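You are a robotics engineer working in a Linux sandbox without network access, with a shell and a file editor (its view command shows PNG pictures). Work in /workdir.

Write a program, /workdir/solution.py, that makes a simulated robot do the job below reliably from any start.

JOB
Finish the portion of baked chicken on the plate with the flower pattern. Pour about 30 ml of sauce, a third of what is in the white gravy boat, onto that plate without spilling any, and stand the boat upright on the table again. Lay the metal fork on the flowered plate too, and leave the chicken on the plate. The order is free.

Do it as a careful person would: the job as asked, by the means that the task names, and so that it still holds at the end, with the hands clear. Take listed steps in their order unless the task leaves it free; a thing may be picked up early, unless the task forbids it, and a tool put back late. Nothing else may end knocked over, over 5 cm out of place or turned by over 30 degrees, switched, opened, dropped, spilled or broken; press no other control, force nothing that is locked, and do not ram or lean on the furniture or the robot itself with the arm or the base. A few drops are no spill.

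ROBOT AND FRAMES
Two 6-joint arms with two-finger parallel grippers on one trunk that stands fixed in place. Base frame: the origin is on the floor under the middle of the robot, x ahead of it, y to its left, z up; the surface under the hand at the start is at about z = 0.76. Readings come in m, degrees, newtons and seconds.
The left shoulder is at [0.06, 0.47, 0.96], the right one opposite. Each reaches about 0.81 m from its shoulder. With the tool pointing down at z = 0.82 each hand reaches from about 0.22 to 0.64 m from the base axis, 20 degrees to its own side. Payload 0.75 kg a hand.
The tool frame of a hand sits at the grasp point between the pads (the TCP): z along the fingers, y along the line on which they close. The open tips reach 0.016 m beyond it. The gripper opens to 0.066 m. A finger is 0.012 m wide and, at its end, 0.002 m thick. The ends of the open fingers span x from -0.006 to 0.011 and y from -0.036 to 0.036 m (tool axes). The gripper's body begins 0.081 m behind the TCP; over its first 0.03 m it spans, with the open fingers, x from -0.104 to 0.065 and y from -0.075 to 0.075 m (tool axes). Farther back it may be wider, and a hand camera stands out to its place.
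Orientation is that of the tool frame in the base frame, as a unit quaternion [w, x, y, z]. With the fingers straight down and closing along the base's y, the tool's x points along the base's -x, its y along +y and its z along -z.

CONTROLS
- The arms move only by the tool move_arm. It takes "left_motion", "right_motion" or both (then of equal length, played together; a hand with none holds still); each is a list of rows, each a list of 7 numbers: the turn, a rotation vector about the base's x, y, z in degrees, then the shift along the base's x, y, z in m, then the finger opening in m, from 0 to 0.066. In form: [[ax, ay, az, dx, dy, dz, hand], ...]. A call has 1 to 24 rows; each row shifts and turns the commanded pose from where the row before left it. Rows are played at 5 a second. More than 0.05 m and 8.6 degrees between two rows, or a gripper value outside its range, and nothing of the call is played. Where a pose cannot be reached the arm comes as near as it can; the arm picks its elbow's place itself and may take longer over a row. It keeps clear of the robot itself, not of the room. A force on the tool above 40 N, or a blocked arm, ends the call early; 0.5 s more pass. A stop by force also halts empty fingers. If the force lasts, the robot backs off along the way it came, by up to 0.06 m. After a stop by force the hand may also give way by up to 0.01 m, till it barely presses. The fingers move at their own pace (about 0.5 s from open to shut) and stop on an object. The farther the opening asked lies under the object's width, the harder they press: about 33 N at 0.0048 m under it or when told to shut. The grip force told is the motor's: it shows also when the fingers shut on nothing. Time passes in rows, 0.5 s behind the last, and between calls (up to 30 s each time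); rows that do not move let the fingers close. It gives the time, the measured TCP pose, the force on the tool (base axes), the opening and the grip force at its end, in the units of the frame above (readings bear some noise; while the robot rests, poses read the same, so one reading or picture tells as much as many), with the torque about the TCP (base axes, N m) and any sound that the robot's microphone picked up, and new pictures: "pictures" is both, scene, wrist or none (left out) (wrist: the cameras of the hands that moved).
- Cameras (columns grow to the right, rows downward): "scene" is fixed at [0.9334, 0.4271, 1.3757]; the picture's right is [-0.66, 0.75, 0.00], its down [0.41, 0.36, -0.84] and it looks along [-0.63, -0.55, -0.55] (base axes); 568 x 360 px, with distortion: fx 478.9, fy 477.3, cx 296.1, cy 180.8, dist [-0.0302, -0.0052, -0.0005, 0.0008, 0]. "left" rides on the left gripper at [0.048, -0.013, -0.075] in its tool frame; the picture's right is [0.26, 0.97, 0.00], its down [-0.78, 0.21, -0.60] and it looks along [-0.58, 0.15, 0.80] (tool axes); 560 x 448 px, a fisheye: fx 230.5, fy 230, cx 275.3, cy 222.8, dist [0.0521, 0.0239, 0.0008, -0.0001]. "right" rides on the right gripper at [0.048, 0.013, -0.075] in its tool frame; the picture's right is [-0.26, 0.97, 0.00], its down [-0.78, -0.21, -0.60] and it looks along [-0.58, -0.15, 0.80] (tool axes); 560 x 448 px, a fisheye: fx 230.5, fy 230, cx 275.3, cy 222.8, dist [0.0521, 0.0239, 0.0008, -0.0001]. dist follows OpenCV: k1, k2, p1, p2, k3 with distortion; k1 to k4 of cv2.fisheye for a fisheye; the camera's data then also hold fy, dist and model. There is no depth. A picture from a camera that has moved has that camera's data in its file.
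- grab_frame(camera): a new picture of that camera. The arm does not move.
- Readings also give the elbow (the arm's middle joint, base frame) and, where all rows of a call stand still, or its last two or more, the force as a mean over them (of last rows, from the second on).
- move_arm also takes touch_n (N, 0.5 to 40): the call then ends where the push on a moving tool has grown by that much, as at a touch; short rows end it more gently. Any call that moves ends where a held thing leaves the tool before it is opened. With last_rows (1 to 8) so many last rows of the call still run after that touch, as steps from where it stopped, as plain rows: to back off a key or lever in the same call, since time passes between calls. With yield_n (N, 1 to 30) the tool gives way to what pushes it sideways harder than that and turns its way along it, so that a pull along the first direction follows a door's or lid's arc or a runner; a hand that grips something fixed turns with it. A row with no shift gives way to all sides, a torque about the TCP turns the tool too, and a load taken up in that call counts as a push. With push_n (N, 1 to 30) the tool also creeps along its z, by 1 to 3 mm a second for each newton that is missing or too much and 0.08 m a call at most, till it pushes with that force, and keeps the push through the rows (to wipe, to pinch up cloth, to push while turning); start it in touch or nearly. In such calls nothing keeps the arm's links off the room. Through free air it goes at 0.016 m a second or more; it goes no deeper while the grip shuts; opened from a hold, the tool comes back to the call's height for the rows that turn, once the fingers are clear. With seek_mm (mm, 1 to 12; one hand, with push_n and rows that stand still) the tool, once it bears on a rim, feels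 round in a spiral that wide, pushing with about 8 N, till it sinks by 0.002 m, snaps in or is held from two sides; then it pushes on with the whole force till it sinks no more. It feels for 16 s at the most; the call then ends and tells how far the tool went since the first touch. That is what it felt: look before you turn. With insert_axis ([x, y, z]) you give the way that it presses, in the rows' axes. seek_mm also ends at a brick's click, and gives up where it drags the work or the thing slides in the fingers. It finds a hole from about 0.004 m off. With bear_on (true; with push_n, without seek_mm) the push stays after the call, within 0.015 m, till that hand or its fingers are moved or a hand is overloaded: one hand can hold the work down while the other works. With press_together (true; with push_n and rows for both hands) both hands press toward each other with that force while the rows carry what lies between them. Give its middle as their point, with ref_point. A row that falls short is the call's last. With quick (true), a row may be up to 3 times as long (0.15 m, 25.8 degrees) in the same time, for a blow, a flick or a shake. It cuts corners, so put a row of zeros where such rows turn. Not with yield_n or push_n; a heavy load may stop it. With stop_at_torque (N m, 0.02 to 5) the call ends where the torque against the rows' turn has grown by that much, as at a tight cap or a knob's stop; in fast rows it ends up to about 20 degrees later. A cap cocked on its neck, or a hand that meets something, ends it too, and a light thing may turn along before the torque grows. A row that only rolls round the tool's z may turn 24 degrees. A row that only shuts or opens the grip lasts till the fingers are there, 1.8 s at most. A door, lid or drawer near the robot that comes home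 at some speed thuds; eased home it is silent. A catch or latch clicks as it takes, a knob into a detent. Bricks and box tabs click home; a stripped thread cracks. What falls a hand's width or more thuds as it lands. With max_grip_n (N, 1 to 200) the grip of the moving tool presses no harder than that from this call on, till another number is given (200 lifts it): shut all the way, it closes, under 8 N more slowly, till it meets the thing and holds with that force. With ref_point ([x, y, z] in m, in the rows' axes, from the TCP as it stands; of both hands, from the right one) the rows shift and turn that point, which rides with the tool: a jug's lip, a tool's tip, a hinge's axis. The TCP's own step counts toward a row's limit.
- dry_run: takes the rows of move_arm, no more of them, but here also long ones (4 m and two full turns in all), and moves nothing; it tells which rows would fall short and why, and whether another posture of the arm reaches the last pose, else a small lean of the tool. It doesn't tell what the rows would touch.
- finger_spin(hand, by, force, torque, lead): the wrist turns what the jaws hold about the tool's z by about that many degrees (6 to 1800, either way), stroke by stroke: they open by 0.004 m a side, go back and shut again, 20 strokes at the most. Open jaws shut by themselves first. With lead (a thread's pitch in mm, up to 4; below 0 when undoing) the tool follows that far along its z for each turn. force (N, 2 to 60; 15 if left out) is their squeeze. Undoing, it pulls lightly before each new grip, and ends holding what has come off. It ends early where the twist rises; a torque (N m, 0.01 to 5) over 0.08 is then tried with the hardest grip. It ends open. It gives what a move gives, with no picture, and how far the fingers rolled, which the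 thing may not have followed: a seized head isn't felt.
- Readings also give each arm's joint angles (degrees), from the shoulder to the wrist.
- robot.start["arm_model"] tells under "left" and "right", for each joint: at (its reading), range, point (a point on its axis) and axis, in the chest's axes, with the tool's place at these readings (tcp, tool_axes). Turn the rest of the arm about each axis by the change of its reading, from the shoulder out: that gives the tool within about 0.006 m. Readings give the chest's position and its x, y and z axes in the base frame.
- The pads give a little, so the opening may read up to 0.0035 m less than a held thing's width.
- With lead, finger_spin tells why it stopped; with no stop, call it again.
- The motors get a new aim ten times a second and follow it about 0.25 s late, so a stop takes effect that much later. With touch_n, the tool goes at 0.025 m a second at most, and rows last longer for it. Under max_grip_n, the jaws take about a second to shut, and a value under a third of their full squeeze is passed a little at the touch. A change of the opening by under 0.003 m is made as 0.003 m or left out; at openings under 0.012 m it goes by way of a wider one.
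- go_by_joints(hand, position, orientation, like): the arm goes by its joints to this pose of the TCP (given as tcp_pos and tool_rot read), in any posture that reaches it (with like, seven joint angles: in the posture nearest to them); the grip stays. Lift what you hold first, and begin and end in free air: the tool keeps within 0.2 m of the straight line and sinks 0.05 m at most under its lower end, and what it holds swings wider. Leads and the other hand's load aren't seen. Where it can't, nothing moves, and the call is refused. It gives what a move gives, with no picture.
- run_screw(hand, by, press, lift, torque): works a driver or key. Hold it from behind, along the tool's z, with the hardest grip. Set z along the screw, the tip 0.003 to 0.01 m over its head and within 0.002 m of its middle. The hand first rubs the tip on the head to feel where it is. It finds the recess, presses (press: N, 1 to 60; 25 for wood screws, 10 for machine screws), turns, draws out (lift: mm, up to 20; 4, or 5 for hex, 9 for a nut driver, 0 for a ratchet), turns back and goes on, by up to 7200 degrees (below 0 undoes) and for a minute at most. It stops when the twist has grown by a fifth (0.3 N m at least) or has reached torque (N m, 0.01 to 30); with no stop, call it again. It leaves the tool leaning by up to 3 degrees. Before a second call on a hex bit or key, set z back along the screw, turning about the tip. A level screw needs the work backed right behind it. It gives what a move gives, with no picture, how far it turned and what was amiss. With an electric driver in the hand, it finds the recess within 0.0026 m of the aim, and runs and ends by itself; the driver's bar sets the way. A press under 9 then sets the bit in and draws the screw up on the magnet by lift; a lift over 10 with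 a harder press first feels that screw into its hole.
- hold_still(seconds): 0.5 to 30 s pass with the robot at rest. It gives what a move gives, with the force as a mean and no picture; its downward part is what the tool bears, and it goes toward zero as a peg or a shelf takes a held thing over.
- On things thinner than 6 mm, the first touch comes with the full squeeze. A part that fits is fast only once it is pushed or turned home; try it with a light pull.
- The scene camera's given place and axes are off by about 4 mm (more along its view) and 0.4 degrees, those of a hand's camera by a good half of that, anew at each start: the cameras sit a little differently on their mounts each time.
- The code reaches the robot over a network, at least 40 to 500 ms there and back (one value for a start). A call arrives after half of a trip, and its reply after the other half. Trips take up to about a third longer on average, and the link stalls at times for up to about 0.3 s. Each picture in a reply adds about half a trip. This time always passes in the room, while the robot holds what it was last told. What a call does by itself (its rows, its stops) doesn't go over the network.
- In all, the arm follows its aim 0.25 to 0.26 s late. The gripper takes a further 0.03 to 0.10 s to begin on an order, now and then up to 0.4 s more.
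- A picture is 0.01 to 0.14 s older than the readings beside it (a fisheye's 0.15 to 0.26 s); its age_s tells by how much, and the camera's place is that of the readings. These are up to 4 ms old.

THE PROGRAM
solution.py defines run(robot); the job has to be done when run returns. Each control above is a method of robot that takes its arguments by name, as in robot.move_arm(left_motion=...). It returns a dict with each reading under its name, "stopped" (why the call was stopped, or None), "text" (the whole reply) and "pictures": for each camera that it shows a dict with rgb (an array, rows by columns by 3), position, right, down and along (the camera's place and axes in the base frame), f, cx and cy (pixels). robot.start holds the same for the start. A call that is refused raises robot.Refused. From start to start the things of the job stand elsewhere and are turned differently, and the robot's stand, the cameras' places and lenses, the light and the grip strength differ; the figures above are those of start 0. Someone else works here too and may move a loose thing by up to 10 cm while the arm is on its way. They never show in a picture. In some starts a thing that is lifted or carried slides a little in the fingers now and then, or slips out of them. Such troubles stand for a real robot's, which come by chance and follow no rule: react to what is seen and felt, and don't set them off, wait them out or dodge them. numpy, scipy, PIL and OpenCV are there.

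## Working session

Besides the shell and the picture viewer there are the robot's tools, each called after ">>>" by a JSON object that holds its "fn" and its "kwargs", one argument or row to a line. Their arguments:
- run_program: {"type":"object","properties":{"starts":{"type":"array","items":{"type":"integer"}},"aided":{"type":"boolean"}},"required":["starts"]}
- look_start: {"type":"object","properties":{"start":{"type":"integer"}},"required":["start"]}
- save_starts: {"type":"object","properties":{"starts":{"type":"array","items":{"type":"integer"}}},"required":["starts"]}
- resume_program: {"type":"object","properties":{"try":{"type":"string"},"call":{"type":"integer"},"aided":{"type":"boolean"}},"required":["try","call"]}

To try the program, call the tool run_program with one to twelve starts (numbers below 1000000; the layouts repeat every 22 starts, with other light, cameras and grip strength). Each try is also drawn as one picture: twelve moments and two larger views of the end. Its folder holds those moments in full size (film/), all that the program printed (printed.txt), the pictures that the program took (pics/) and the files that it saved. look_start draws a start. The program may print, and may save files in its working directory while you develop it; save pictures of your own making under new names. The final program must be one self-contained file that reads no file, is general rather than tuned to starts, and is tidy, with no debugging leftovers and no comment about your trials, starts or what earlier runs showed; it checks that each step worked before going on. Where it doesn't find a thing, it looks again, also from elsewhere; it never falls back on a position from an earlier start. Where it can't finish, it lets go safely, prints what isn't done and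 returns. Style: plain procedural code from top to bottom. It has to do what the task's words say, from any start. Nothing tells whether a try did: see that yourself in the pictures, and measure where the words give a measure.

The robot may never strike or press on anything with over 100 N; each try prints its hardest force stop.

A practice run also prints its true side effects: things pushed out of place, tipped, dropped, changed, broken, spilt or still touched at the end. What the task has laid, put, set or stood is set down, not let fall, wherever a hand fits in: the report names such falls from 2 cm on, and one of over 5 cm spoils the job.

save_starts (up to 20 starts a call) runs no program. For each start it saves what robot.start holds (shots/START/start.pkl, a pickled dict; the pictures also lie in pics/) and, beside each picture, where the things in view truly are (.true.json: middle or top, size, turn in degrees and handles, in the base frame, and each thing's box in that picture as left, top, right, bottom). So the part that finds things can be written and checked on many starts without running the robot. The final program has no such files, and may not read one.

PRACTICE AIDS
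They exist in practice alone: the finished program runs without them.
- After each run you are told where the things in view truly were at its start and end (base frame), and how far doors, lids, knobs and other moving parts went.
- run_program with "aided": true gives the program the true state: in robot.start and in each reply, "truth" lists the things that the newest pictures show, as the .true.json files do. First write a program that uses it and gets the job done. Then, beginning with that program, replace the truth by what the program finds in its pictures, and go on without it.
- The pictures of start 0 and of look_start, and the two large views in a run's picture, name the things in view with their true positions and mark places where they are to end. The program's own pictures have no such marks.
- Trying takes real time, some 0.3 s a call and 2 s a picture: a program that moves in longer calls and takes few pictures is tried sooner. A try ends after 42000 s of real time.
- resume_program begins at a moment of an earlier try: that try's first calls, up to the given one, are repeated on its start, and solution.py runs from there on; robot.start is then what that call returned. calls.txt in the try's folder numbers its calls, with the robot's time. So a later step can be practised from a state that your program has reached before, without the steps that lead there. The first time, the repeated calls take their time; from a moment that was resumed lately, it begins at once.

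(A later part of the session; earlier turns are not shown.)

```bash
cd /workdir; cat src/70_fork.py
```

```text
# ---------------------------------------------------------------- the fork
# Its frame: origin on the table under its middle, x toward the tines, z up.

FORK_X, FORK_HALF_WIDTH, FORK_Z = np.transpose([[-99, 3, 2], [-86, 9, 4], [-60, 7, 8], [-15, 4.5, 13], [10, 3.5, 14],
                                                [28, 4, 9], [38, 13, 5], [55, 13.5, 2], [99, 10.5, 9]]) / 1000
FORK_SPINE = np.outer(np.linspace(-0.099, 0.099, 28), [1, 0, 0])
FORK_GAP = 0.024
FINGERTIPS = np.array([0.0037, 0, 0.016])


def local_median(image, clear, size):
    """The median around each cell; hidden cells count in turn as highest and lowest, and so cancel."""
    low, span = image.min(), np.ptp(image) + 1e-6
    levels = np.where(clear, np.rint((image - low) / span * 255), np.indices(image.shape).sum(0) % 2 * 255)
    return cv2.medianBlur(levels.astype(np.uint8), size) * span / 255 + low


def metal_view(view, dish, middle, reach):
    """A top view that tells, from 0 to 1, how much each cell looks like metal.

    On the table metal glitters and is greyer than the ground. On the plate it is darker and warmer than the china
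    and its blue pattern, and less yellow than the food.
    """
    eye, top = view.pose[:3, 3], top_view(view, middle[2], middle, reach, 0.002)
    blur = 0.0007 * view.lens["f"] / np.linalg.norm(eye - middle)
    light, warmth, red, yellow = (sample(cv2.GaussianBlur(image, (0, 0), blur), top.pixels)
                                  for image in (view.light, view.warmth, np.log(view.rgb[..., 0] + 12), view.sauce))
    at_rim = eye + (top.points - eye) * (eye[2] - dish.middle[2]) / (eye[2] - middle[2])
    beyond_rim = np.linalg.norm(at_rim - dish.middle, axis=2) - PLATE_RADIUS
    table, plate = top.clear & (beyond_rim > 0.006), top.clear & (beyond_rim < -0.006)

    fine = cv2.GaussianBlur(np.abs(light - local_median(light, table, 5)) * table, (0, 0), 0.8)
    coarse = np.abs(light - local_median(light, table, 35)) + 2 * np.maximum(local_median(warmth, table, 35) - warmth, 0)
    glitter = np.sqrt(ramp(fine, 0.004, 0.026) * ramp(coarse, 0, 0.18))

    china = plate & (yellow < 0.3)
    dark = ramp(local_median(cv2.dilate(red, np.ones((3, 3))), china, 35) - red, 0.1, 0.35)
    tint = ramp(yellow - local_median(yellow, china, 35), -0.01, 0.07) * ramp(yellow, 0.45, 0.3)
    top.metal = np.select([table, plate, top.clear], [glitter, dark * tint, 0.15])
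    top.warmth = np.where(table, warmth, np.median(warmth[top.clear]))
    return top


def fork_lines(x, shares, margins=(0,)):
    """Points along the fork, at shares of its half width and by margins farther out."""
    half, z = np.interp(x, FORK_X, FORK_HALF_WIDTH), np.interp(x, FORK_X, FORK_Z)
    return np.concatenate([np.column_stack([x, share * half + np.sign(share) * margin, z])
                           for share in shares for margin in margins])


def fork_parts():
    """For five stretches of the fork, points on it and points around it."""
    parts = []
    for start, end in ((-0.096, -0.06), (-0.06, -0.015), (-0.015, 0.03), (0.038, 0.066), (0.066, 0.097)):
        x = np.arange(start, end, 0.0025)
        around = fork_lines(x, (-1, 1), (0.004, 0.008, 0.012))
        if max(-start, end) > 0.09:
            around = np.r_[around, fork_lines(np.sign(end) * np.arange(0.104, 0.119, 0.003), np.linspace(-1, 1, 5))]
        parts.append((fork_lines(x, np.linspace(-0.85, 0.85, 5)), around))
    return parts


def fit_fork(view, dish, fork, slack=0.025):
    """The fork's pose as it fits a view best near a given pose, and how much more metal it covers than its border."""
    top, eye, found = metal_view(view, dish, fork[:3, 3], 0.16), view.pose[:3, 3], []
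    shifts = np.stack(np.meshgrid(np.arange(-slack, slack + 0.001, 0.0025), np.linspace(-0.012, 0.012, 25), [0]), -1).reshape(-1, 1, 3)

    def cover(pose, points):
        rays = place(pose, points + shifts) - eye
        cells = (eye + rays * (fork[2, 3] - eye[2]) / rays[..., 2:] - top.points[0, 0])[..., 1::-1] / top.step
        shown = sample(1.0 * top.clear, cells).mean(1)
        return sample(top.metal, cells).mean(1) / (shown + 0.05), shown

    for swing in np.radians(np.arange(-6, 7)):
        pose, score, in_sight = fork @ make_pose(axes=turn(UP * swing)), 0, 0
        for on, around in fork_parts():
            (inside, shown), (outside, shown_around) = cover(pose, on), cover(pose, around)
            weight = np.minimum(shown, 2 * shown_around)
            score, in_sight = score + weight * (inside - outside), in_sight + weight
        best = np.argmax(score)
        found.append((score[best], pose @ make_pose(shifts[best, 0]), score[best] / max(in_sight[best], 2)))
    return max(found, key=lambda entry: entry[0])[1:]


def search_fork(view, dish, middle, reach):
    """The likeliest pose of a fork that is wholly in sight with like, plain ground on both sides; and its score."""
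    top = metal_view(view, dish, np.r_[middle[:2], TABLE + 0.012], reach + 0.12)
    within = np.linalg.norm(top.points[..., :2] - middle[:2], axis=2) < reach
    head, flanks = np.arange(0.038, 0.09, 0.0025), fork_lines(np.arange(-0.07, 0.07, 0.004), (-1, 1), (0.01, 0.016, 0.022))
    halves = [(fork_lines(head, side * np.array([0.45, 0.65, 0.85])), fork_lines(head, [side], (0.005, 0.009))) for side in (-1, 1)]
    parts, found = fork_parts() + halves, []
    for heading in np.radians(np.arange(0, 360, 4)):
        axes, each = turn(UP * heading).T, []
        for on, around in parts:
            weights = np.r_[np.full(len(on), 1 / len(on)), np.full(len(around), -1.3 / len(around))]
            each.append(np.maximum(spread(top, top.metal, np.r_[on, around] @ axes, weights), 0))
        score = np.minimum(np.mean(np.sqrt(each[:5]), axis=0) ** 2, 0.15 + 1.2 * np.min(each[5:], axis=0))
        busy = spread(top, top.metal + ~top.clear, flanks @ axes, 1 / len(flanks))
        unlike = spread(top, top.warmth, flanks @ axes, np.sign(flanks[:, 1]) / len(flanks))
        score = (score - np.maximum(busy - 0.3, 0) - np.abs(unlike)) * within
        found.append((level_pose(top.points[best_cell(score)], TABLE, heading), score.max()))
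    b = max(found, key=lambda entry: entry[1])  # DEV
    print("   fork", round(b[1], 2), b[0][:2, 3].round(3), round(bearing(b[0][:, 0]) / DEG))  # DEV
    return max(found, key=lambda entry: entry[1])


def resting(dish, fork, slopes=np.linspace(-0.2, 0.2, 41)):
    """The fork's pose, at the place and heading of the given one, when it rests on the table or the plate."""
    x = FORK_SPINE[:, 0]
    room = ground_height(dish, place(fork, FORK_SPINE)) - np.maximum(np.interp(x, FORK_X, FORK_Z) - 0.003, 0)
    height, slope = min((np.max(room - slope * x) + 1e-4 * abs(slope), slope) for slope in slopes)
    return level_pose(fork[:2, 3], TABLE + height, bearing(fork[:, 0])) @ make_pose(axes=turn([0, -slope, 0]))


def lies_on_plate(dish, fork):
    radii = np.linalg.norm((place(fork, FORK_SPINE) - dish.middle)[:, :2], axis=1)
    return radii.max() < PLATE_RADIUS + 0.025 and radii.mean() < 0.11


def look_at_fork(arm, dish, spot, reach):
    """A view from right above a spot, the pose of the likeliest fork within reach of it, and its score."""
    view = look_at(arm, spot, 0.3)
    dish = find_dish(view, dish.middle, 0.03) or dish
    guess, score = search_fork(view, dish, spot, reach)
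    fits = [fit_fork(view, dish, resting(dish, guess @ make_pose(axes=turn(UP * swing)))) for swing in (0, np.pi)]
    return view, resting(dish, max(fits, key=lambda fit: fit[1])[0]), score


def find_fork(arms, views, dish):
    """Look down on likely spots, then on others around the plate, till one clearly shows the fork."""
    guesses = sorted((search_fork(view, dish, dish.middle, 0.3) for view in views), key=lambda guess: -guess[1])
    spots = [guess[:3, 3] for guess, _ in guesses[:2]] + list(dish.middle + 0.19 * toward(np.radians([-135, 180, -95])))
    spots += [dish.middle] + list(dish.middle + 0.22 * toward(np.radians([-115, -155, 140, -40, 90])))
    best, best_score = None, 0.33
    for spot in spots:
        arm = by_nearness(arms, spot)[0]
        if best_score < 0.43 and view_pose(arm, spot, 0.3) is not None:
            _, fork, score = look_at_fork(arm, dish, spot, 0.15)
            if score > best_score:
                best, best_score = fork, score
    if best is None:
        raise Trouble("the fork is not to be seen")
    return best


def narrow_gap(along):
    """An opening that just clears the fork's handle at a place along it."""
    return 2 * np.interp(along, FORK_X, FORK_HALF_WIDTH) + 0.007


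def fork_grips():
    """Hand poses in the fork's frame that pinch its handle with the tips just above the table, each with a cost."""
    grips = []
    for along, lean, side in product((-0.015, 0.005, -0.03, -0.045, -0.06), np.radians([0, -12, 12, -24, 24, -36, 36]),
                                     np.radians([0, -8, 8, -16, 16, -24, 24, -30, 30])):
        height, half_width = np.interp(along, FORK_X, FORK_Z), np.interp(along, FORK_X, FORK_HALF_WIDTH)
        tips = max(height - 0.011, 0.0005 + 0.006 * abs(np.sin(lean)) + narrow_gap(along) / 2 * abs(np.sin(side)))
        if height - tips - half_width * abs(np.sin(side)) > 0.003:
            cost = ((along + 0.012) / 0.025) ** 2 + (lean / (24 * DEG)) ** 2 + (side / (16 * DEG)) ** 2
            for heading in (0, np.pi):
                axes = turn([side, 0, 0]) @ turn([0, lean, 0]) @ turn(UP * heading) @ turn([0, np.pi, 0])
                grips.append((cost, make_pose([along, (height - tips) * np.tan(side), tips] - axes @ FINGERTIPS, axes)))
    return grips


def blind_risk(fork, grip, dish):
    """A cost for hand parts that come lower than a glass or shaker is tall, unless toward the plate."""
    middles, radii = hand_balls(FORK_GAP)
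    middles, plate = place(grip, middles), place(np.linalg.inv(fork), dish.middle)
    beside = (middles[:, 1] * np.sign(plate[1]) - radii > -0.05) & (np.abs(middles[:, 0]) + radii < 0.12)
    over_plate = np.linalg.norm((middles - plate)[:, :2], axis=1) < PLATE_RADIUS
    return (np.max((0.098 - middles[:, 2] + radii)[~(beside | over_plate)], initial=0) / 0.008) ** 2


def fork_way(fork, middle, heading, posts, lateness, bow):
    """The fork's poses to a place on the plate, as low as clears the rim and the posts."""
    swing, run = wrap(heading - bearing(fork[:, 0])), (middle - fork[:3, 3]) * [1, 1, 0]
    way = [level_pose(fork[:3, 3] + share * run + 4 * share * (1 - share) * bow * unit(np.cross(UP, run)), TABLE,
                      heading - (1 - share ** lateness) * swing) for share in np.linspace(0, 1, 8)]
    posts = np.reshape(posts, (-1, 4))
    gaps = np.array([KDTree(place(pose, FORK_SPINE)[:, :2]).query(posts[:, :2])[0] for pose in way]) - posts[:, 2]
    heights = np.max((gaps < np.minimum(gaps[0] - 0.002, 0.022)) * posts[:, 3], axis=1, initial=PLATE_HEIGHT)
    heights = maximum_filter1d(heights, 3) + 0.017
    return [shifted(pose, UP * height) for pose, height in zip(way, heights)] + [shifted(way[-1], UP * PLATE_HEIGHT)]


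def summit(way):
    return max(pose[2, 3] for pose in way) - TABLE


def rolled(way, roll):
    """The way with the fork turning about its own length as it goes."""
    return [pose @ make_pose(axes=turn([min(step / 7, 1) ** 2 * roll, 0, 0])) for step, pose in enumerate(way)]


def fork_ways(dish, fork, posts, stance):
    """Ways that lay the fork on the plate, beside the chicken and away from a pouring stance, each with a cost."""
    ways, under_boat = [], KDTree(stance[:2] - np.outer(np.linspace(0, 0.1, 6), toward(stance[2])[:2]))
    for side in np.radians(np.arange(0, 360, 10)):
        for radius in np.arange(0.02, 0.089, 0.004):
            middle = dish.middle + radius * toward(side)
            spine = place(level_pose(middle, TABLE, side + np.pi / 2), FORK_SPINE)
            apart = under_boat.query(spine[:, :2])[0].min()
            if chicken_distance(dish, spine).min() > 0.026 and apart > 0.045:
                for heading in (side + np.pi / 2, side - np.pi / 2):
                    way = min((fork_way(fork, middle, heading, posts, lateness, bow)
                               for bow, lateness in product((0, 0.04, -0.04), (2, 1, 0.6))), key=summit)
                    cost = (radius / 0.07) ** 4 + (summit(way) / 0.035) ** 2 + (max(0, 0.08 - apart) / 0.012) ** 2
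                    cost += (wrap(heading - bearing(fork[:, 0])) / (120 * DEG)) ** 2
                    ways += [(cost + (roll / 20) ** 2, rolled(way, roll * DEG)) for roll in (0, -14, 14, -28, 28)]
                break
    return ways


def plan_fork(arm, fork, dish, posts, stance):
    """The grip and the way that bring the fork onto the plate with the most room to spare, and their cost."""
    posts = posts + [[*(dish.middle[:2] + point), 0.003, CHICKEN_HEIGHT] for point in dish.chicken.data[::7]]
    ways, options = fork_ways(dish, fork, posts, stance), []
    for cost, grip in fork_grips():
        cost += blind_risk(fork, grip, dish)
        tips = place(fork @ grip, FINGERTIPS + np.outer([-0.8, 0.8], [0, FORK_GAP, 0]))
        if cost < 40 and np.all(tips[:, 2] + 0.005 > TABLE + ground_height(dish, tips)):
            cost += strain(arm, [raised(fork @ grip)] + [shifted(fork @ grip, UP * up) for up in (0.1, 0.05, 0)], FORK_GAP, posts)
            options += [(cost + more, (grip, way)) for more, way in ways if cost + more < 40]

    def effort(option):
        grip, way = option
        if strain(arm, [way[-1] @ grip], FORK_GAP, posts) == np.inf:
            return np.inf
        return strain(arm, [pose @ grip for pose in way], FORK_GAP, posts)

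    return cheapest(options, effort)


def hover_at_fork(arm, dish, fork, pose):
    """Take the open hand to a pose in the fork's frame and look. Returns the fork's pose, set right sideways."""
    move(arm, fork @ pose, FORK_GAP, speed=0.08)
    settle(arm, 0.003)
    seen, score = fit_fork(take_view(arm.robot, arm), dish, fork, slack=0)
    aside = (np.linalg.inv(fork) @ seen @ pose)[1, 3] - pose[1, 3]
    print("   near fork", round(score, 2), round(aside * 1000), round(turn_between(fork, seen)[2] / DEG))  # DEV
    if score < 0.22 or abs(aside) > 0.009:
        raise Trouble("the fork is no longer where it was")
    return fork @ make_pose([0, aside, 0])


def put_fork_down(arm, dish, grip):
    """Lower the fork till it is just above what lies under it, let go and back off upward."""
    fork = arm.goal @ np.linalg.inv(grip)
    if finger_gap(arm) > 0.001:
        move(arm, shifted(arm.goal, UP * min(0, resting(dish, fork, [0])[2, 3] + 0.003 - fork[2, 3])), speed=0.03)
        settle(arm, 0.002, 2)
    print("   laid", ((hand_pose(arm) - arm.goal)[:3, 3] * 1000).round(1), finger_gap(arm), (arm.goal @ np.linalg.inv(grip))[:3, 3].round(4))  # DEV
    take_view(arm.robot, arm)  # DEV
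    play(arm, [], gap=FORK_GAP, rest=2)
    move(arm, shifted(arm.goal, UP * 0.05), speed=0.06)


def move_fork(arm, fork, dish, grip, way):
    """Pick the fork up, take it along its way and lay it down."""
    travel(arm, raised(fork @ grip), FORK_GAP)
    for height in (0.08, 0.025):
        fork = hover_at_fork(arm, dish, fork, shifted(grip, UP * height))
    move(arm, shifted(fork @ grip, UP * 0.005), speed=0.04)
    settle(arm, 0.002, 2)
    play(arm, [], gap=narrow_gap(place(grip, FINGERTIPS)[0]), rest=2)
    move(arm, fork @ grip, speed=0.02)
    settle(arm, 0.0015, 1)
    print("   at", ((np.linalg.inv(fork) @ hand_pose(arm) - grip)[:3, 3] * 1000).round(1), (turn_between(fork @ grip, hand_pose(arm)) / DEG).round(1))  # DEV
    take_view(arm.robot, arm)  # DEV
    try:
        squeeze(arm)
        print("   gap", finger_gap(arm))  # DEV
        if not 0.001 < finger_gap(arm) < 0.018:
            raise Trouble("the fingers did not close on the fork's handle")
        move(arm, shifted(arm.goal, UP * (way[0][2, 3] - fork[2, 3])), speed=0.05)
        settle(arm, 0.004, 1)
        take_view(arm.robot, arm)  # DEV
        move_through(arm, [pose @ grip for pose in way[1:-1]], speed=0.08)
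        settle(arm, 0.003, 2)
        if finger_gap(arm) < 0.001:
            raise Trouble("the fork has slipped out of the fingers")
    finally:
        put_fork_down(arm, dish, grip)
```

```bash
cd /workdir; cat src/60_pour.py src/45_survey.py src/40_plate.py
```

```text
# ---------------------------------------------------------------- holding the boat
# The fingers pinch the handle. Held lightly, the boat turns in them till their tips catch under the handle's
# upper bar; seated like that it cannot swing any farther.

POUR_GRIP = aimed_pose([-0.0615, 0, 0.0365], np.pi, 45 * DEG, 0.016)
PINCH, BOAT_TOE = np.array([-0.075, 0, 0.047]), np.array([0.05, 0, 0])
SEAT_TURN, SEAT_TILT = 37 * DEG, 21 * DEG
BOAT_GAP = 0.025
WAY_IN = np.array([[-0.014, 0, 0.09], [-0.014, 0, 0.014], [-0.006, 0, 0.003]])


def tilt_of(boat):
    return -np.arcsin(boat[2, 0])


def pitch(angle, about):
    """The motion, in the boat's frame, that turns it spout down about a point."""
    return make_pose(about, turn([0, angle, 0])) @ make_pose(-about)


def rocking_hand(rest, grip, share):
    """The hand's pose on the way from gripping the standing boat (share 0) to having it seated (share 1)."""
    return rest @ pitch(share * SEAT_TILT, BOAT_TOE) @ pitch(-share * SEAT_TURN, PINCH) @ grip


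def seated_share(arm):
    return (np.arccos(-arm.load[2, 2]) - np.arccos(-POUR_GRIP[2, 2])) / SEAT_TURN


def hover_at_boat(arm, boat, pose):
    """Take the open hand to a pose in the boat's frame and look. Returns the view and where the boat stands."""
    move(arm, boat @ pose, BOAT_GAP, speed=0.08)
    settle(arm, 0.003)
    view = take_view(arm.robot, arm)
    seen, share = fit_boat(view, boat, [0.01, 0.01, 0.05, 0.005, 0.005, 0.003], 12)
    print("   near", round(share, 2), ((seen - boat)[:3, 3] * 1000).round(1), (turn_between(boat, seen) / DEG).round(1))  # DEV
    if share < 0.6 or np.linalg.norm((seen - boat) @ pose[:, 3]) > 0.012:
        raise Trouble("the boat is no longer where it was")
    return view, standing(seen)


def gauge_boat(arm, boat):
    """Measure the sauce in the standing boat, always from the same place. Returns it and the boat's pose."""
    view, boat = hover_at_boat(arm, boat, shifted(POUR_GRIP, WAY_IN[0]))
    return see_sauce(view, boat), boat


def grip_boat(arm, boat, height):
    """Come in from behind the handle, looking again on the way, and grip it. Returns where the boat stands."""
    grip = shifted(POUR_GRIP, UP * height)
    for offset in WAY_IN[1:]:
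        boat = hover_at_boat(arm, boat, shifted(grip, offset))[1]
    move(arm, boat @ grip, speed=0.03)
    settle(arm, 0.0012, 5)
    print("   at", ((np.linalg.inv(boat) @ hand_pose(arm) - grip)[:3, 3] * 1000).round(1), (turn_between(boat @ grip, hand_pose(arm)) / DEG).round(1))  # DEV
    squeeze(arm)
    arm.load = np.linalg.inv(hand_pose(arm)) @ boat
    return standing(see_held_boat(arm))


def find_held_boat(view, expected):
    """Fit the boat where it is expected in the fingers and, failing that, where it may have slid to."""
    best = fit_boat(view, expected, [0.02, 0.05, 0.02, 0.002, 0.0015, 0.002], 12, PINCH)
    for droop in np.radians([0, 6, -6, 12, -12, 18, -18, 24]):
        if best[1] > 0.76:
            break
        other = fit_boat(view, expected @ pitch(droop, PINCH), [0.06, 0.06, 0.04, 0.004, 0.002, 0.004], 24, PINCH)
        if other[1] > best[1] + 0.06:
            best = other
    return best


def see_held_boat(arm, least=0.0):
    """The held boat's pose. How it sits in the fingers is noted anew if that has changed by more than `least`."""
    view, hand = take_view(arm.robot, arm), hand_pose(arm)
    expected = hand @ arm.load
    boat, share = find_held_boat(view, expected)
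    e = np.linalg.inv(boat) @ hand  # DEV
    print("   held t", arm.reply["t"], round(share, 2), "slip", (turn_between(e, POUR_GRIP) / DEG).round(1), ((e - POUR_GRIP)[:3, 3] * 1000).round(1), "stance", (stance_of(boat) / [1, 1, DEG, DEG]).round(3), "low", round(place(boat, BOAT_OUTSIDE)[:, 2].min() - TABLE, 4), "gap", finger_gap(arm), arm.reply[arm.hand + "_grasp_force"], "true", arm.robot.truth.get("gravy boat", {}).get("tilt"))  # DEV
    arm.load_seen = share > 0.35
    if share > 0.5 and np.linalg.norm(place(boat, BOAT_LIP) - place(expected, BOAT_LIP)) > least:
        arm.load = np.linalg.inv(hand) @ boat
    return hand @ arm.load


def holds_something(arm):
    return arm.gap < 0.015 and finger_gap(arm) > 0.003


def confirm_held(arm):
    if not (holds_something(arm) and arm.load_seen):
        raise Trouble("the boat is not to be seen in the fingers")


def seat_boat(arm, rest):
    """Rock the boat onto its toe while the hand leans back, then squeeze and lift it a little."""
    grip = np.linalg.inv(arm.load)
    ease_grip(arm)
    for share in (1 / 3, 2 / 3, 1):
        move(arm, rocking_hand(rest, grip, share), speed=0.025, spin=10 * DEG)
        settle(arm, 0.003, 2)
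        arm.load = arm.load @ pitch(SEAT_TURN / 3, PINCH)
        see_held_boat(arm)
    squeeze(arm)
    move(arm, shifted(arm.goal, UP * 0.014), speed=0.025)
    settle(arm, 0.003, 2)
    boat = see_held_boat(arm)
    confirm_held(arm)
    if tilt_of(boat) > SEAT_TILT + 6 * DEG:
        raise Trouble("the boat does not sit firmly in the fingers")


def stand_boat(arm, rest, lead):
    """Lower the boat onto its toe where it stood, ease it back onto its foot. Returns its pose."""
    share = seated_share(arm)
    grip = pitch(share * SEAT_TURN, PINCH) @ np.linalg.inv(arm.load)
    if place(hand_pose(arm) @ arm.load, BOAT_TOE)[2] > rest[2, 3] + 0.016:
        move(arm, shifted(rocking_hand(rest, grip, share), UP * 0.01), speed=0.04, spin=12 * DEG)
        settle(arm, 0.003, 2)
    move(arm, rocking_hand(rest, grip, share), speed=0.02)
    settle(arm, 0.003, 1)
    ease_grip(arm)
    for left in (2 / 3, 1 / 3):
        move(arm, rocking_hand(rest, grip, share * left), speed=0.025, spin=10 * DEG)
    arm.lead, arm.load, sunk = lead, np.linalg.inv(grip), 0.0
    for _ in range(4):
        move(arm, shifted(rest @ grip, -UP * sunk), speed=0.02, spin=10 * DEG)
        boat = see_held_boat(arm)
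        hanging = place(boat, PINCH)[2] - place(rest, PINCH)[2]
        if hanging < 0.003:
            break
        sunk += min(hanging + 0.001, 0.008)
    return standing(boat)


def let_boat_go(arm, boat):
    play(arm, [], gap=BOAT_GAP, rest=2)
    move(arm, shifted(arm.goal, boat[:3, :3] @ WAY_IN[1]), speed=0.06)
    arm.load = None


# ---------------------------------------------------------------- pouring
# A stance of the carried boat is the x and y of its lip, its heading and its tilt.

RUN_ON = 1.7  # seconds for which the sauce runs on while the boat is tilted back


def stance_of(boat):
    return np.r_[place(boat, BOAT_LIP)[:2], bearing(boat[:, 0]), tilt_of(boat)]


def tilted(stance, tilt):
    return np.r_[stance[:3], tilt]


def hand_at(dish, grip, stance):
    """The hand's pose for a stance: as low as keeps the boat off the plate and its load, and the hand off the dishes."""
    axes = turn(UP * stance[2]) @ turn([0, stance[3], 0])
    boat = make_pose([stance[0], stance[1], 0] - axes @ BOAT_LIP, axes)
    points = place(boat, BOAT_OUTSIDE)
    plate = np.interp(np.linalg.norm((points - dish.middle)[:, :2], axis=1), [0.07, 0.1], [0.025, PLATE_HEIGHT + 0.014])
    floor = np.clip(0.066 - 2 * chicken_distance(dish, points), plate, 0.06)
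    floor = np.maximum(floor, np.minimum(0.09 - 2 * fork_distance(dish, points), 0.05))
    height = max(np.max(floor - points[:, 2]), 0.078 - lowest_point(boat @ grip))
    return shifted(boat @ grip, UP * (TABLE + height))


def hand_way(dish, grip, start, end, shares):
    change = end - start
    change[2] = wrap(change[2])
    return [hand_at(dish, grip, start + share * change) for share in shares]


def plan_pour(arm, boat, dish, posts, most=30):
    """The stance in which an arm can best bring the boat over the free part of the plate, and its cost."""
    reaching = strain(arm, [raised(boat @ POUR_GRIP), boat @ POUR_GRIP, rocking_hand(boat, POUR_GRIP, 1)], BOAT_GAP, posts)
    if reaching > most:
        return None, np.inf
    grip = pitch(-SEAT_TURN, PINCH) @ POUR_GRIP
    start, options = stance_of(boat @ pitch(SEAT_TILT, BOAT_TOE)), []
    for spot in dish.middle[:2] + np.concatenate([AROUND[::6, :2] * radius for radius in (0.02, 0.035, 0.05, 0.065)]):
        free = min(chicken_distance(dish, spot), fork_distance(dish, spot) - 0.018)
        radius = np.linalg.norm(spot - dish.middle[:2])
        if free > 0.022:
            cost = (max(0, 0.04 - free) / 0.01) ** 2 + (radius / 0.035) ** 2
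            for swing in np.radians(np.arange(-120, 121, 8)):
                stance = np.r_[spot, start[2] + swing, start[3]]
                askew = wrap(stance[2] - bearing(spot - boat[:2, 3]))
                options.append((cost + (askew / (30 * DEG)) ** 2, stance))

    def effort(stance):
        pouring = [hand_at(dish, grip, tilted(stance, tilt * DEG)) for tilt in (34, 42, 50)]
        fall = place(pouring[1] @ np.linalg.inv(grip), BOAT_LIP)[2] - TABLE
        return strain(arm, hand_way(dish, grip, start, stance, np.linspace(0, 1, 5)) + pouring, 0.01, posts) + (fall / 0.04) ** 2

    stance, cost = cheapest([option for option in options if option[0] < min(12, most - reaching)], effort)
    return stance, cost + reaching


def swing_boat(arm, dish, end):
    """Carry the boat to a stance, gently enough not to slop."""
    start, grip = stance_of(arm.goal @ arm.load), np.linalg.inv(arm.load)
    seconds = max(np.linalg.norm((end - start)[:2]) / 0.05, np.max(np.abs(wrap(end - start))[2:] / np.radians([16, 8])))
    if not np.allclose(hand_at(dish, grip, start), arm.goal, atol=0.006):
        move(arm, hand_at(dish, grip, start), speed=0.04)
    postures = [arm.joints]
    for pose in hand_way(dish, grip, start, end, eased(int(5 * seconds) + 1)):
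        postures.append(solve_joints(arm, pose, postures[-1]))
        if joint_room(arm, postures[-1]) < 0:
            raise Trouble(f"the {arm.hand} arm cannot reach where the boat has to go")
    follow(arm, postures[1:])


def carry_boat(arm, dish, end):
    """Carry the boat to a stance in legs, looking after each at how it sits in the fingers."""
    start = stance_of(arm.goal @ arm.load)
    change = np.r_[(end - start)[:2], wrap(end - start)[2:]]
    legs = int(np.linalg.norm(change[:2]) / 0.06) + 1
    for share in np.linspace(0, 1, legs + 1)[int(legs == 1):]:
        swing_boat(arm, dish, tilted(start + share * change, end[3]))
        settle(arm, 0.004, 1)
        see_held_boat(arm, least=0.004)


def let_sauce_run(arm, dish, stance, volume, target):
    """Tilt on as the sauce runs, reckoning from the boat's measured tilt how much has gone, till `target` is left."""
    tilt, clock = tilt_for(volume, 0.01) - 3 * DEG, None
    for _ in range(60):
        swing_boat(arm, dish, tilted(stance, tilt))
        settle(arm, 0.003, 1)
        boat = see_held_boat(arm, least=0.003)
        confirm_held(arm)
        seconds, clock = 0 if clock is None else arm.reply["t"] - clock, arm.reply["t"]
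        for _ in range(10):
            volume -= outflow(boat, volume) * seconds / 10
        print("   left", round(volume, 1), "tilt", round(tilt_of(boat) / DEG, 1), "flow", round(outflow(boat, volume), 2))  # DEV
        wait = (volume - target) / (outflow(boat, volume) + 1e-6) - RUN_ON
        if wait < 2.5:
            if wait > 0.7:
                arm.robot.hold_still(seconds=max(0.5, wait - 0.3))
            return
        flow = np.clip((volume - target) / 6, 0.7, 1.5)
        tilt = min(tilt_for(volume - flow, flow), tilt + 2 * DEG)


def bring_boat_back(arm, dish, rest):
    """Stop the flow, let the last drops fall on the plate, and carry the boat back to over where it stood."""
    swing_boat(arm, dish, tilted(stance_of(arm.goal @ arm.load), SEAT_TILT))
    arm.robot.hold_still(seconds=3)
    carry_boat(arm, dish, stance_of(rest @ pitch(SEAT_TILT, BOAT_TOE)))


def insist(action, *arguments):
    """Do something that must not be left half done, going on from where the arm is if it is stopped."""
    for _ in range(2):
        try:
            return action(*arguments)
        except Trouble as trouble:
            print(f"Going on after this: {trouble}.")
    return action(*arguments)


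def pour_once(arm, job, boat, dish, stance, volume):
    """Grip the boat, pour till the job's target is left in it, and stand it back. Returns where it stands."""
    plate_before = watch_plate(arm, dish)
    rest = grip_boat(arm, boat, job.grip_height)
    lead, carried = arm.lead, False
    if not 0.005 < finger_gap(arm) < 0.011:
        job.grip_height = 0.003 if job.grip_height <= 0 else -0.003
        let_boat_go(arm, rest)
        raise Trouble("the fingers did not close on the handle's upper bar")
    try:
        confirm_held(arm)
        seat_boat(arm, rest)
        carried = True
        carry_boat(arm, dish, stance)
        confirm_held(arm)
        confirm_plate(arm, dish, plate_before)
        let_sauce_run(arm, dish, stance, volume, job.target)
    finally:
        if carried and holds_something(arm):
            insist(bring_boat_back, arm, dish, rest)
        if holds_something(arm):
            rest = insist(stand_boat, arm, rest, lead)
        let_boat_go(arm, rest)
    return rest


def view_pose(arm, spot, distance):
    """The hand's pose for a view of a spot on the table from above, with the fingers out of the way; or None."""
    spot, options = np.r_[spot[:2], TABLE], []
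    for side in np.radians([0, -30, 30, -60, 60]):
        for elevation, roll in ((90, 180), (80, 180), (70, 180), (55, 0), (40, 0), (25, 0)):
            pose = aimed_pose(spot, bearing(arm.shoulder - spot) + side, elevation * DEG, 0, roll * DEG)
            camera = pose @ arm.camera
            sight = unit(camera[:3, 2] + 0.3 * pose[:3, 2])
            pose = raised(shifted(pose, spot - distance * sight / -sight[2] - camera[:3, 3]))
            options.append((side ** 2 + 8 * (1 + sight[2]) + 0.5 * (roll == 0), pose))
    return cheapest(options, lambda pose: strain(arm, [pose], OPEN, []))[0]


def look_at(arm, spot, distance=0.33):
    pose = view_pose(arm, spot, distance)
    if pose is None:
        raise Trouble(f"the {arm.hand} arm cannot look there")
    park(arm.other)
    travel(arm, pose)
    return take_view(arm.robot, arm)


def by_nearness(arms, spot):
    return sorted(arms, key=lambda arm: np.linalg.norm(arm.shoulder - spot))


def seek(arms, views, search, name):
    """The result of a search in the first view that shows the thing, with more views from elsewhere if need be."""
    for view in views:
        found = search(view, WORK_MIDDLE, 0.35)
        if found is not None:
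            return found
    for arm in arms:
        for ahead, aside in ((-0.12, 0.08), (0.03, 0.16), (-0.1, 0.3), (0.1, 0.3)):
            spot = WORK_MIDDLE + [ahead, aside * np.sign(arm.shoulder[1])]
            found = None if view_pose(arm, spot, 0.38) is None else search(look_at(arm, spot, 0.38), spot, 0.22)
            if found is not None:
                return found
    raise Trouble(f"the {name} is not to be seen")


def find_dish(view, middle, reach):
    """The plate's middle and, measured from it, the points that the chicken covers; or None."""
    seen = find_plate(view, middle, reach)
    if seen is None:
        return None
    chicken = np.r_[find_chicken(view, seen[0]), [[1, 1]]]
    return SimpleNamespace(middle=seen[0], chicken=KDTree(chicken), fork=KDTree([[1, 1]]))


def look_at_dish(arm, dish):
    """A view of the plate from above, and the plate as this arm sees it."""
    view = look_at(arm, dish.middle)
    seen = find_dish(view, dish.middle, 0.12)
    if seen is None:
        raise Trouble("the plate is no longer where it was")
    return view, seen


def survey(arms):
    """Look over the table with both hands parked: the views, the plate and the posts to keep clear of."""
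    for arm in arms:
        park(arm)
    views = [take_view(arm.robot, arm) for arm in arms] + [take_view(arms[0].robot)]
    return views, seek(arms, views, find_dish, "flowered plate"), find_mill(views)


def calibrate_arms(arms, job):
    plate = survey(arms)[1].middle
    for arm in arms:
        if not arm.calibrated:
            calibrate(arm, plate)
            park(arm)
    if not all(arm.calibrated for arm in arms):
        raise Trouble("the views of the plate do not agree")


def watch_plate(arm, dish):
    """Where the idle hand's camera and the scene camera see the plate, by their names."""
    seen = {name: find_plate(take_view(arm.robot, source), dish.middle, 0.12)
            for name, source in ((arm.other.hand, arm.other), ("scene", None))}
    return {name: found[0] for name, found in seen.items() if found}


def confirm_plate(arm, dish, before):
    now = watch_plate(arm, dish)
    shifts = [np.linalg.norm((now[name] - before[name])[:2]) for name in now if name in before]
    print("   plate shifts", np.round(shifts, 4))  # DEV
    if min(shifts, default=0) > 0.012:
        raise Trouble("the plate is no longer where it was")


# ---------------------------------------------------------------- the plate

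PLATE_RADIUS, PLATE_HEIGHT, CHICKEN_HEIGHT = 0.134, 0.0215, 0.052
AROUND = toward(np.linspace(-np.pi, np.pi, 120, endpoint=False))


def search_plate(view, middle, reach):
    """Middle of a plate-sized circle with a pale, patterned border, and how well it matches."""
    top = top_view(view, TABLE + PLATE_HEIGHT, middle, reach + PLATE_RADIUS, 0.0025)
    edges = edge_field(top)
    rim = np.max([match_outline(top, edges, AROUND * PLATE_RADIUS * size, AROUND)
                  for size in (0.94, 0.97, 1.0, 1.03, 1.06)], axis=0)
    ground = cv2.morphologyEx(top.light, cv2.MORPH_CLOSE, np.ones((5, 5), np.uint8))
    pale = (ground > np.percentile(top.light[top.clear], 50)) & (top.warmth < np.median(top.warmth[top.clear]))
    marks = np.minimum((ground - top.light) / 0.08, 1) * pale * top.clear
    border = np.concatenate([AROUND * radius for radius in np.linspace(0.098, 0.122, 8)])
    even = np.full(len(border), 1 / len(border))
    score = rim * np.minimum(spread(top, marks, border, even) / 0.2, 1) * spread(top, pale * 1.0, border, even)
    cell = best_cell(score)
    return top.points[cell], score[cell]


def find_chicken(view, plate):
    """The points of the plate's top that the chicken covers, measured from the plate's middle."""
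    top = top_view(view, plate[2] + 0.005, plate, PLATE_RADIUS, 0.004)
    on_plate = np.linalg.norm(top.points - plate, axis=2) < PLATE_RADIUS - 0.008
    warm = on_plate & (top.warmth > np.percentile(top.warmth[on_plate], 30) + 0.45)
    warm = cv2.morphologyEx(warm.astype(np.uint8), cv2.MORPH_CLOSE, np.ones((5, 5), np.uint8))
    warm = cv2.morphologyEx(warm, cv2.MORPH_OPEN, np.ones((3, 3), np.uint8))
    return (top.points - plate)[warm > 0, :2]


def find_mill(views):
    """The pepper mill, the one tall thing on the table, as a list of posts that is empty if it is not seen."""
    shaft = (AROUND[::12] * 0.023 + np.linspace(0.003, 0.155, 8)[:, None, None] * UP).reshape(-1, 3)
    browns = []
    for view in views:
        red, green, blue = np.moveaxis(cv2.GaussianBlur(view.rgb, (0, 0), 1) + 4, 2, 0)
        brown = np.clip((red / green - 1.15) / 0.2, 0, 1) * (blue < green) * (blue > 0.35 * green)
        browns.append((brown - 0.4) * view.clear)
    spot = np.r_[WORK_MIDDLE, TABLE]
    for reach, step in ((0.5, 0.012), (0.015, 0.003)):
        ticks = np.arange(-reach, reach + step / 2, step)
        spots = spot + np.stack(np.meshgrid(ticks, ticks, [0]), -1).reshape(-1, 3)
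        score = np.sum([sample(brown, project(view, spots[:, None] + shaft)).mean(1)
                        for view, brown in zip(views, browns)], axis=0)
        spot = spots[np.argmax(score)]
    print("   mill", round(score.max(), 2), spot.round(3))  # DEV
    return [[spot[0], spot[1], 0.026, 0.18]] if score.max() > 0.25 else []


def ground_height(dish, points):
    """How high above the table the plate's top is under each point; zero beside the plate."""
    radius = np.linalg.norm((points - dish.middle)[..., :2], axis=-1)
    return np.interp(radius, [0.06, 0.085, PLATE_RADIUS], [0.006, 0.014, PLATE_HEIGHT], right=0)


def fork_distance(dish, points):
    return dish.fork.query(np.asarray(points)[..., :2] - dish.middle[:2])[0]


def chicken_distance(dish, points):
    return dish.chicken.query(np.asarray(points)[..., :2] - dish.middle[:2])[0]
```

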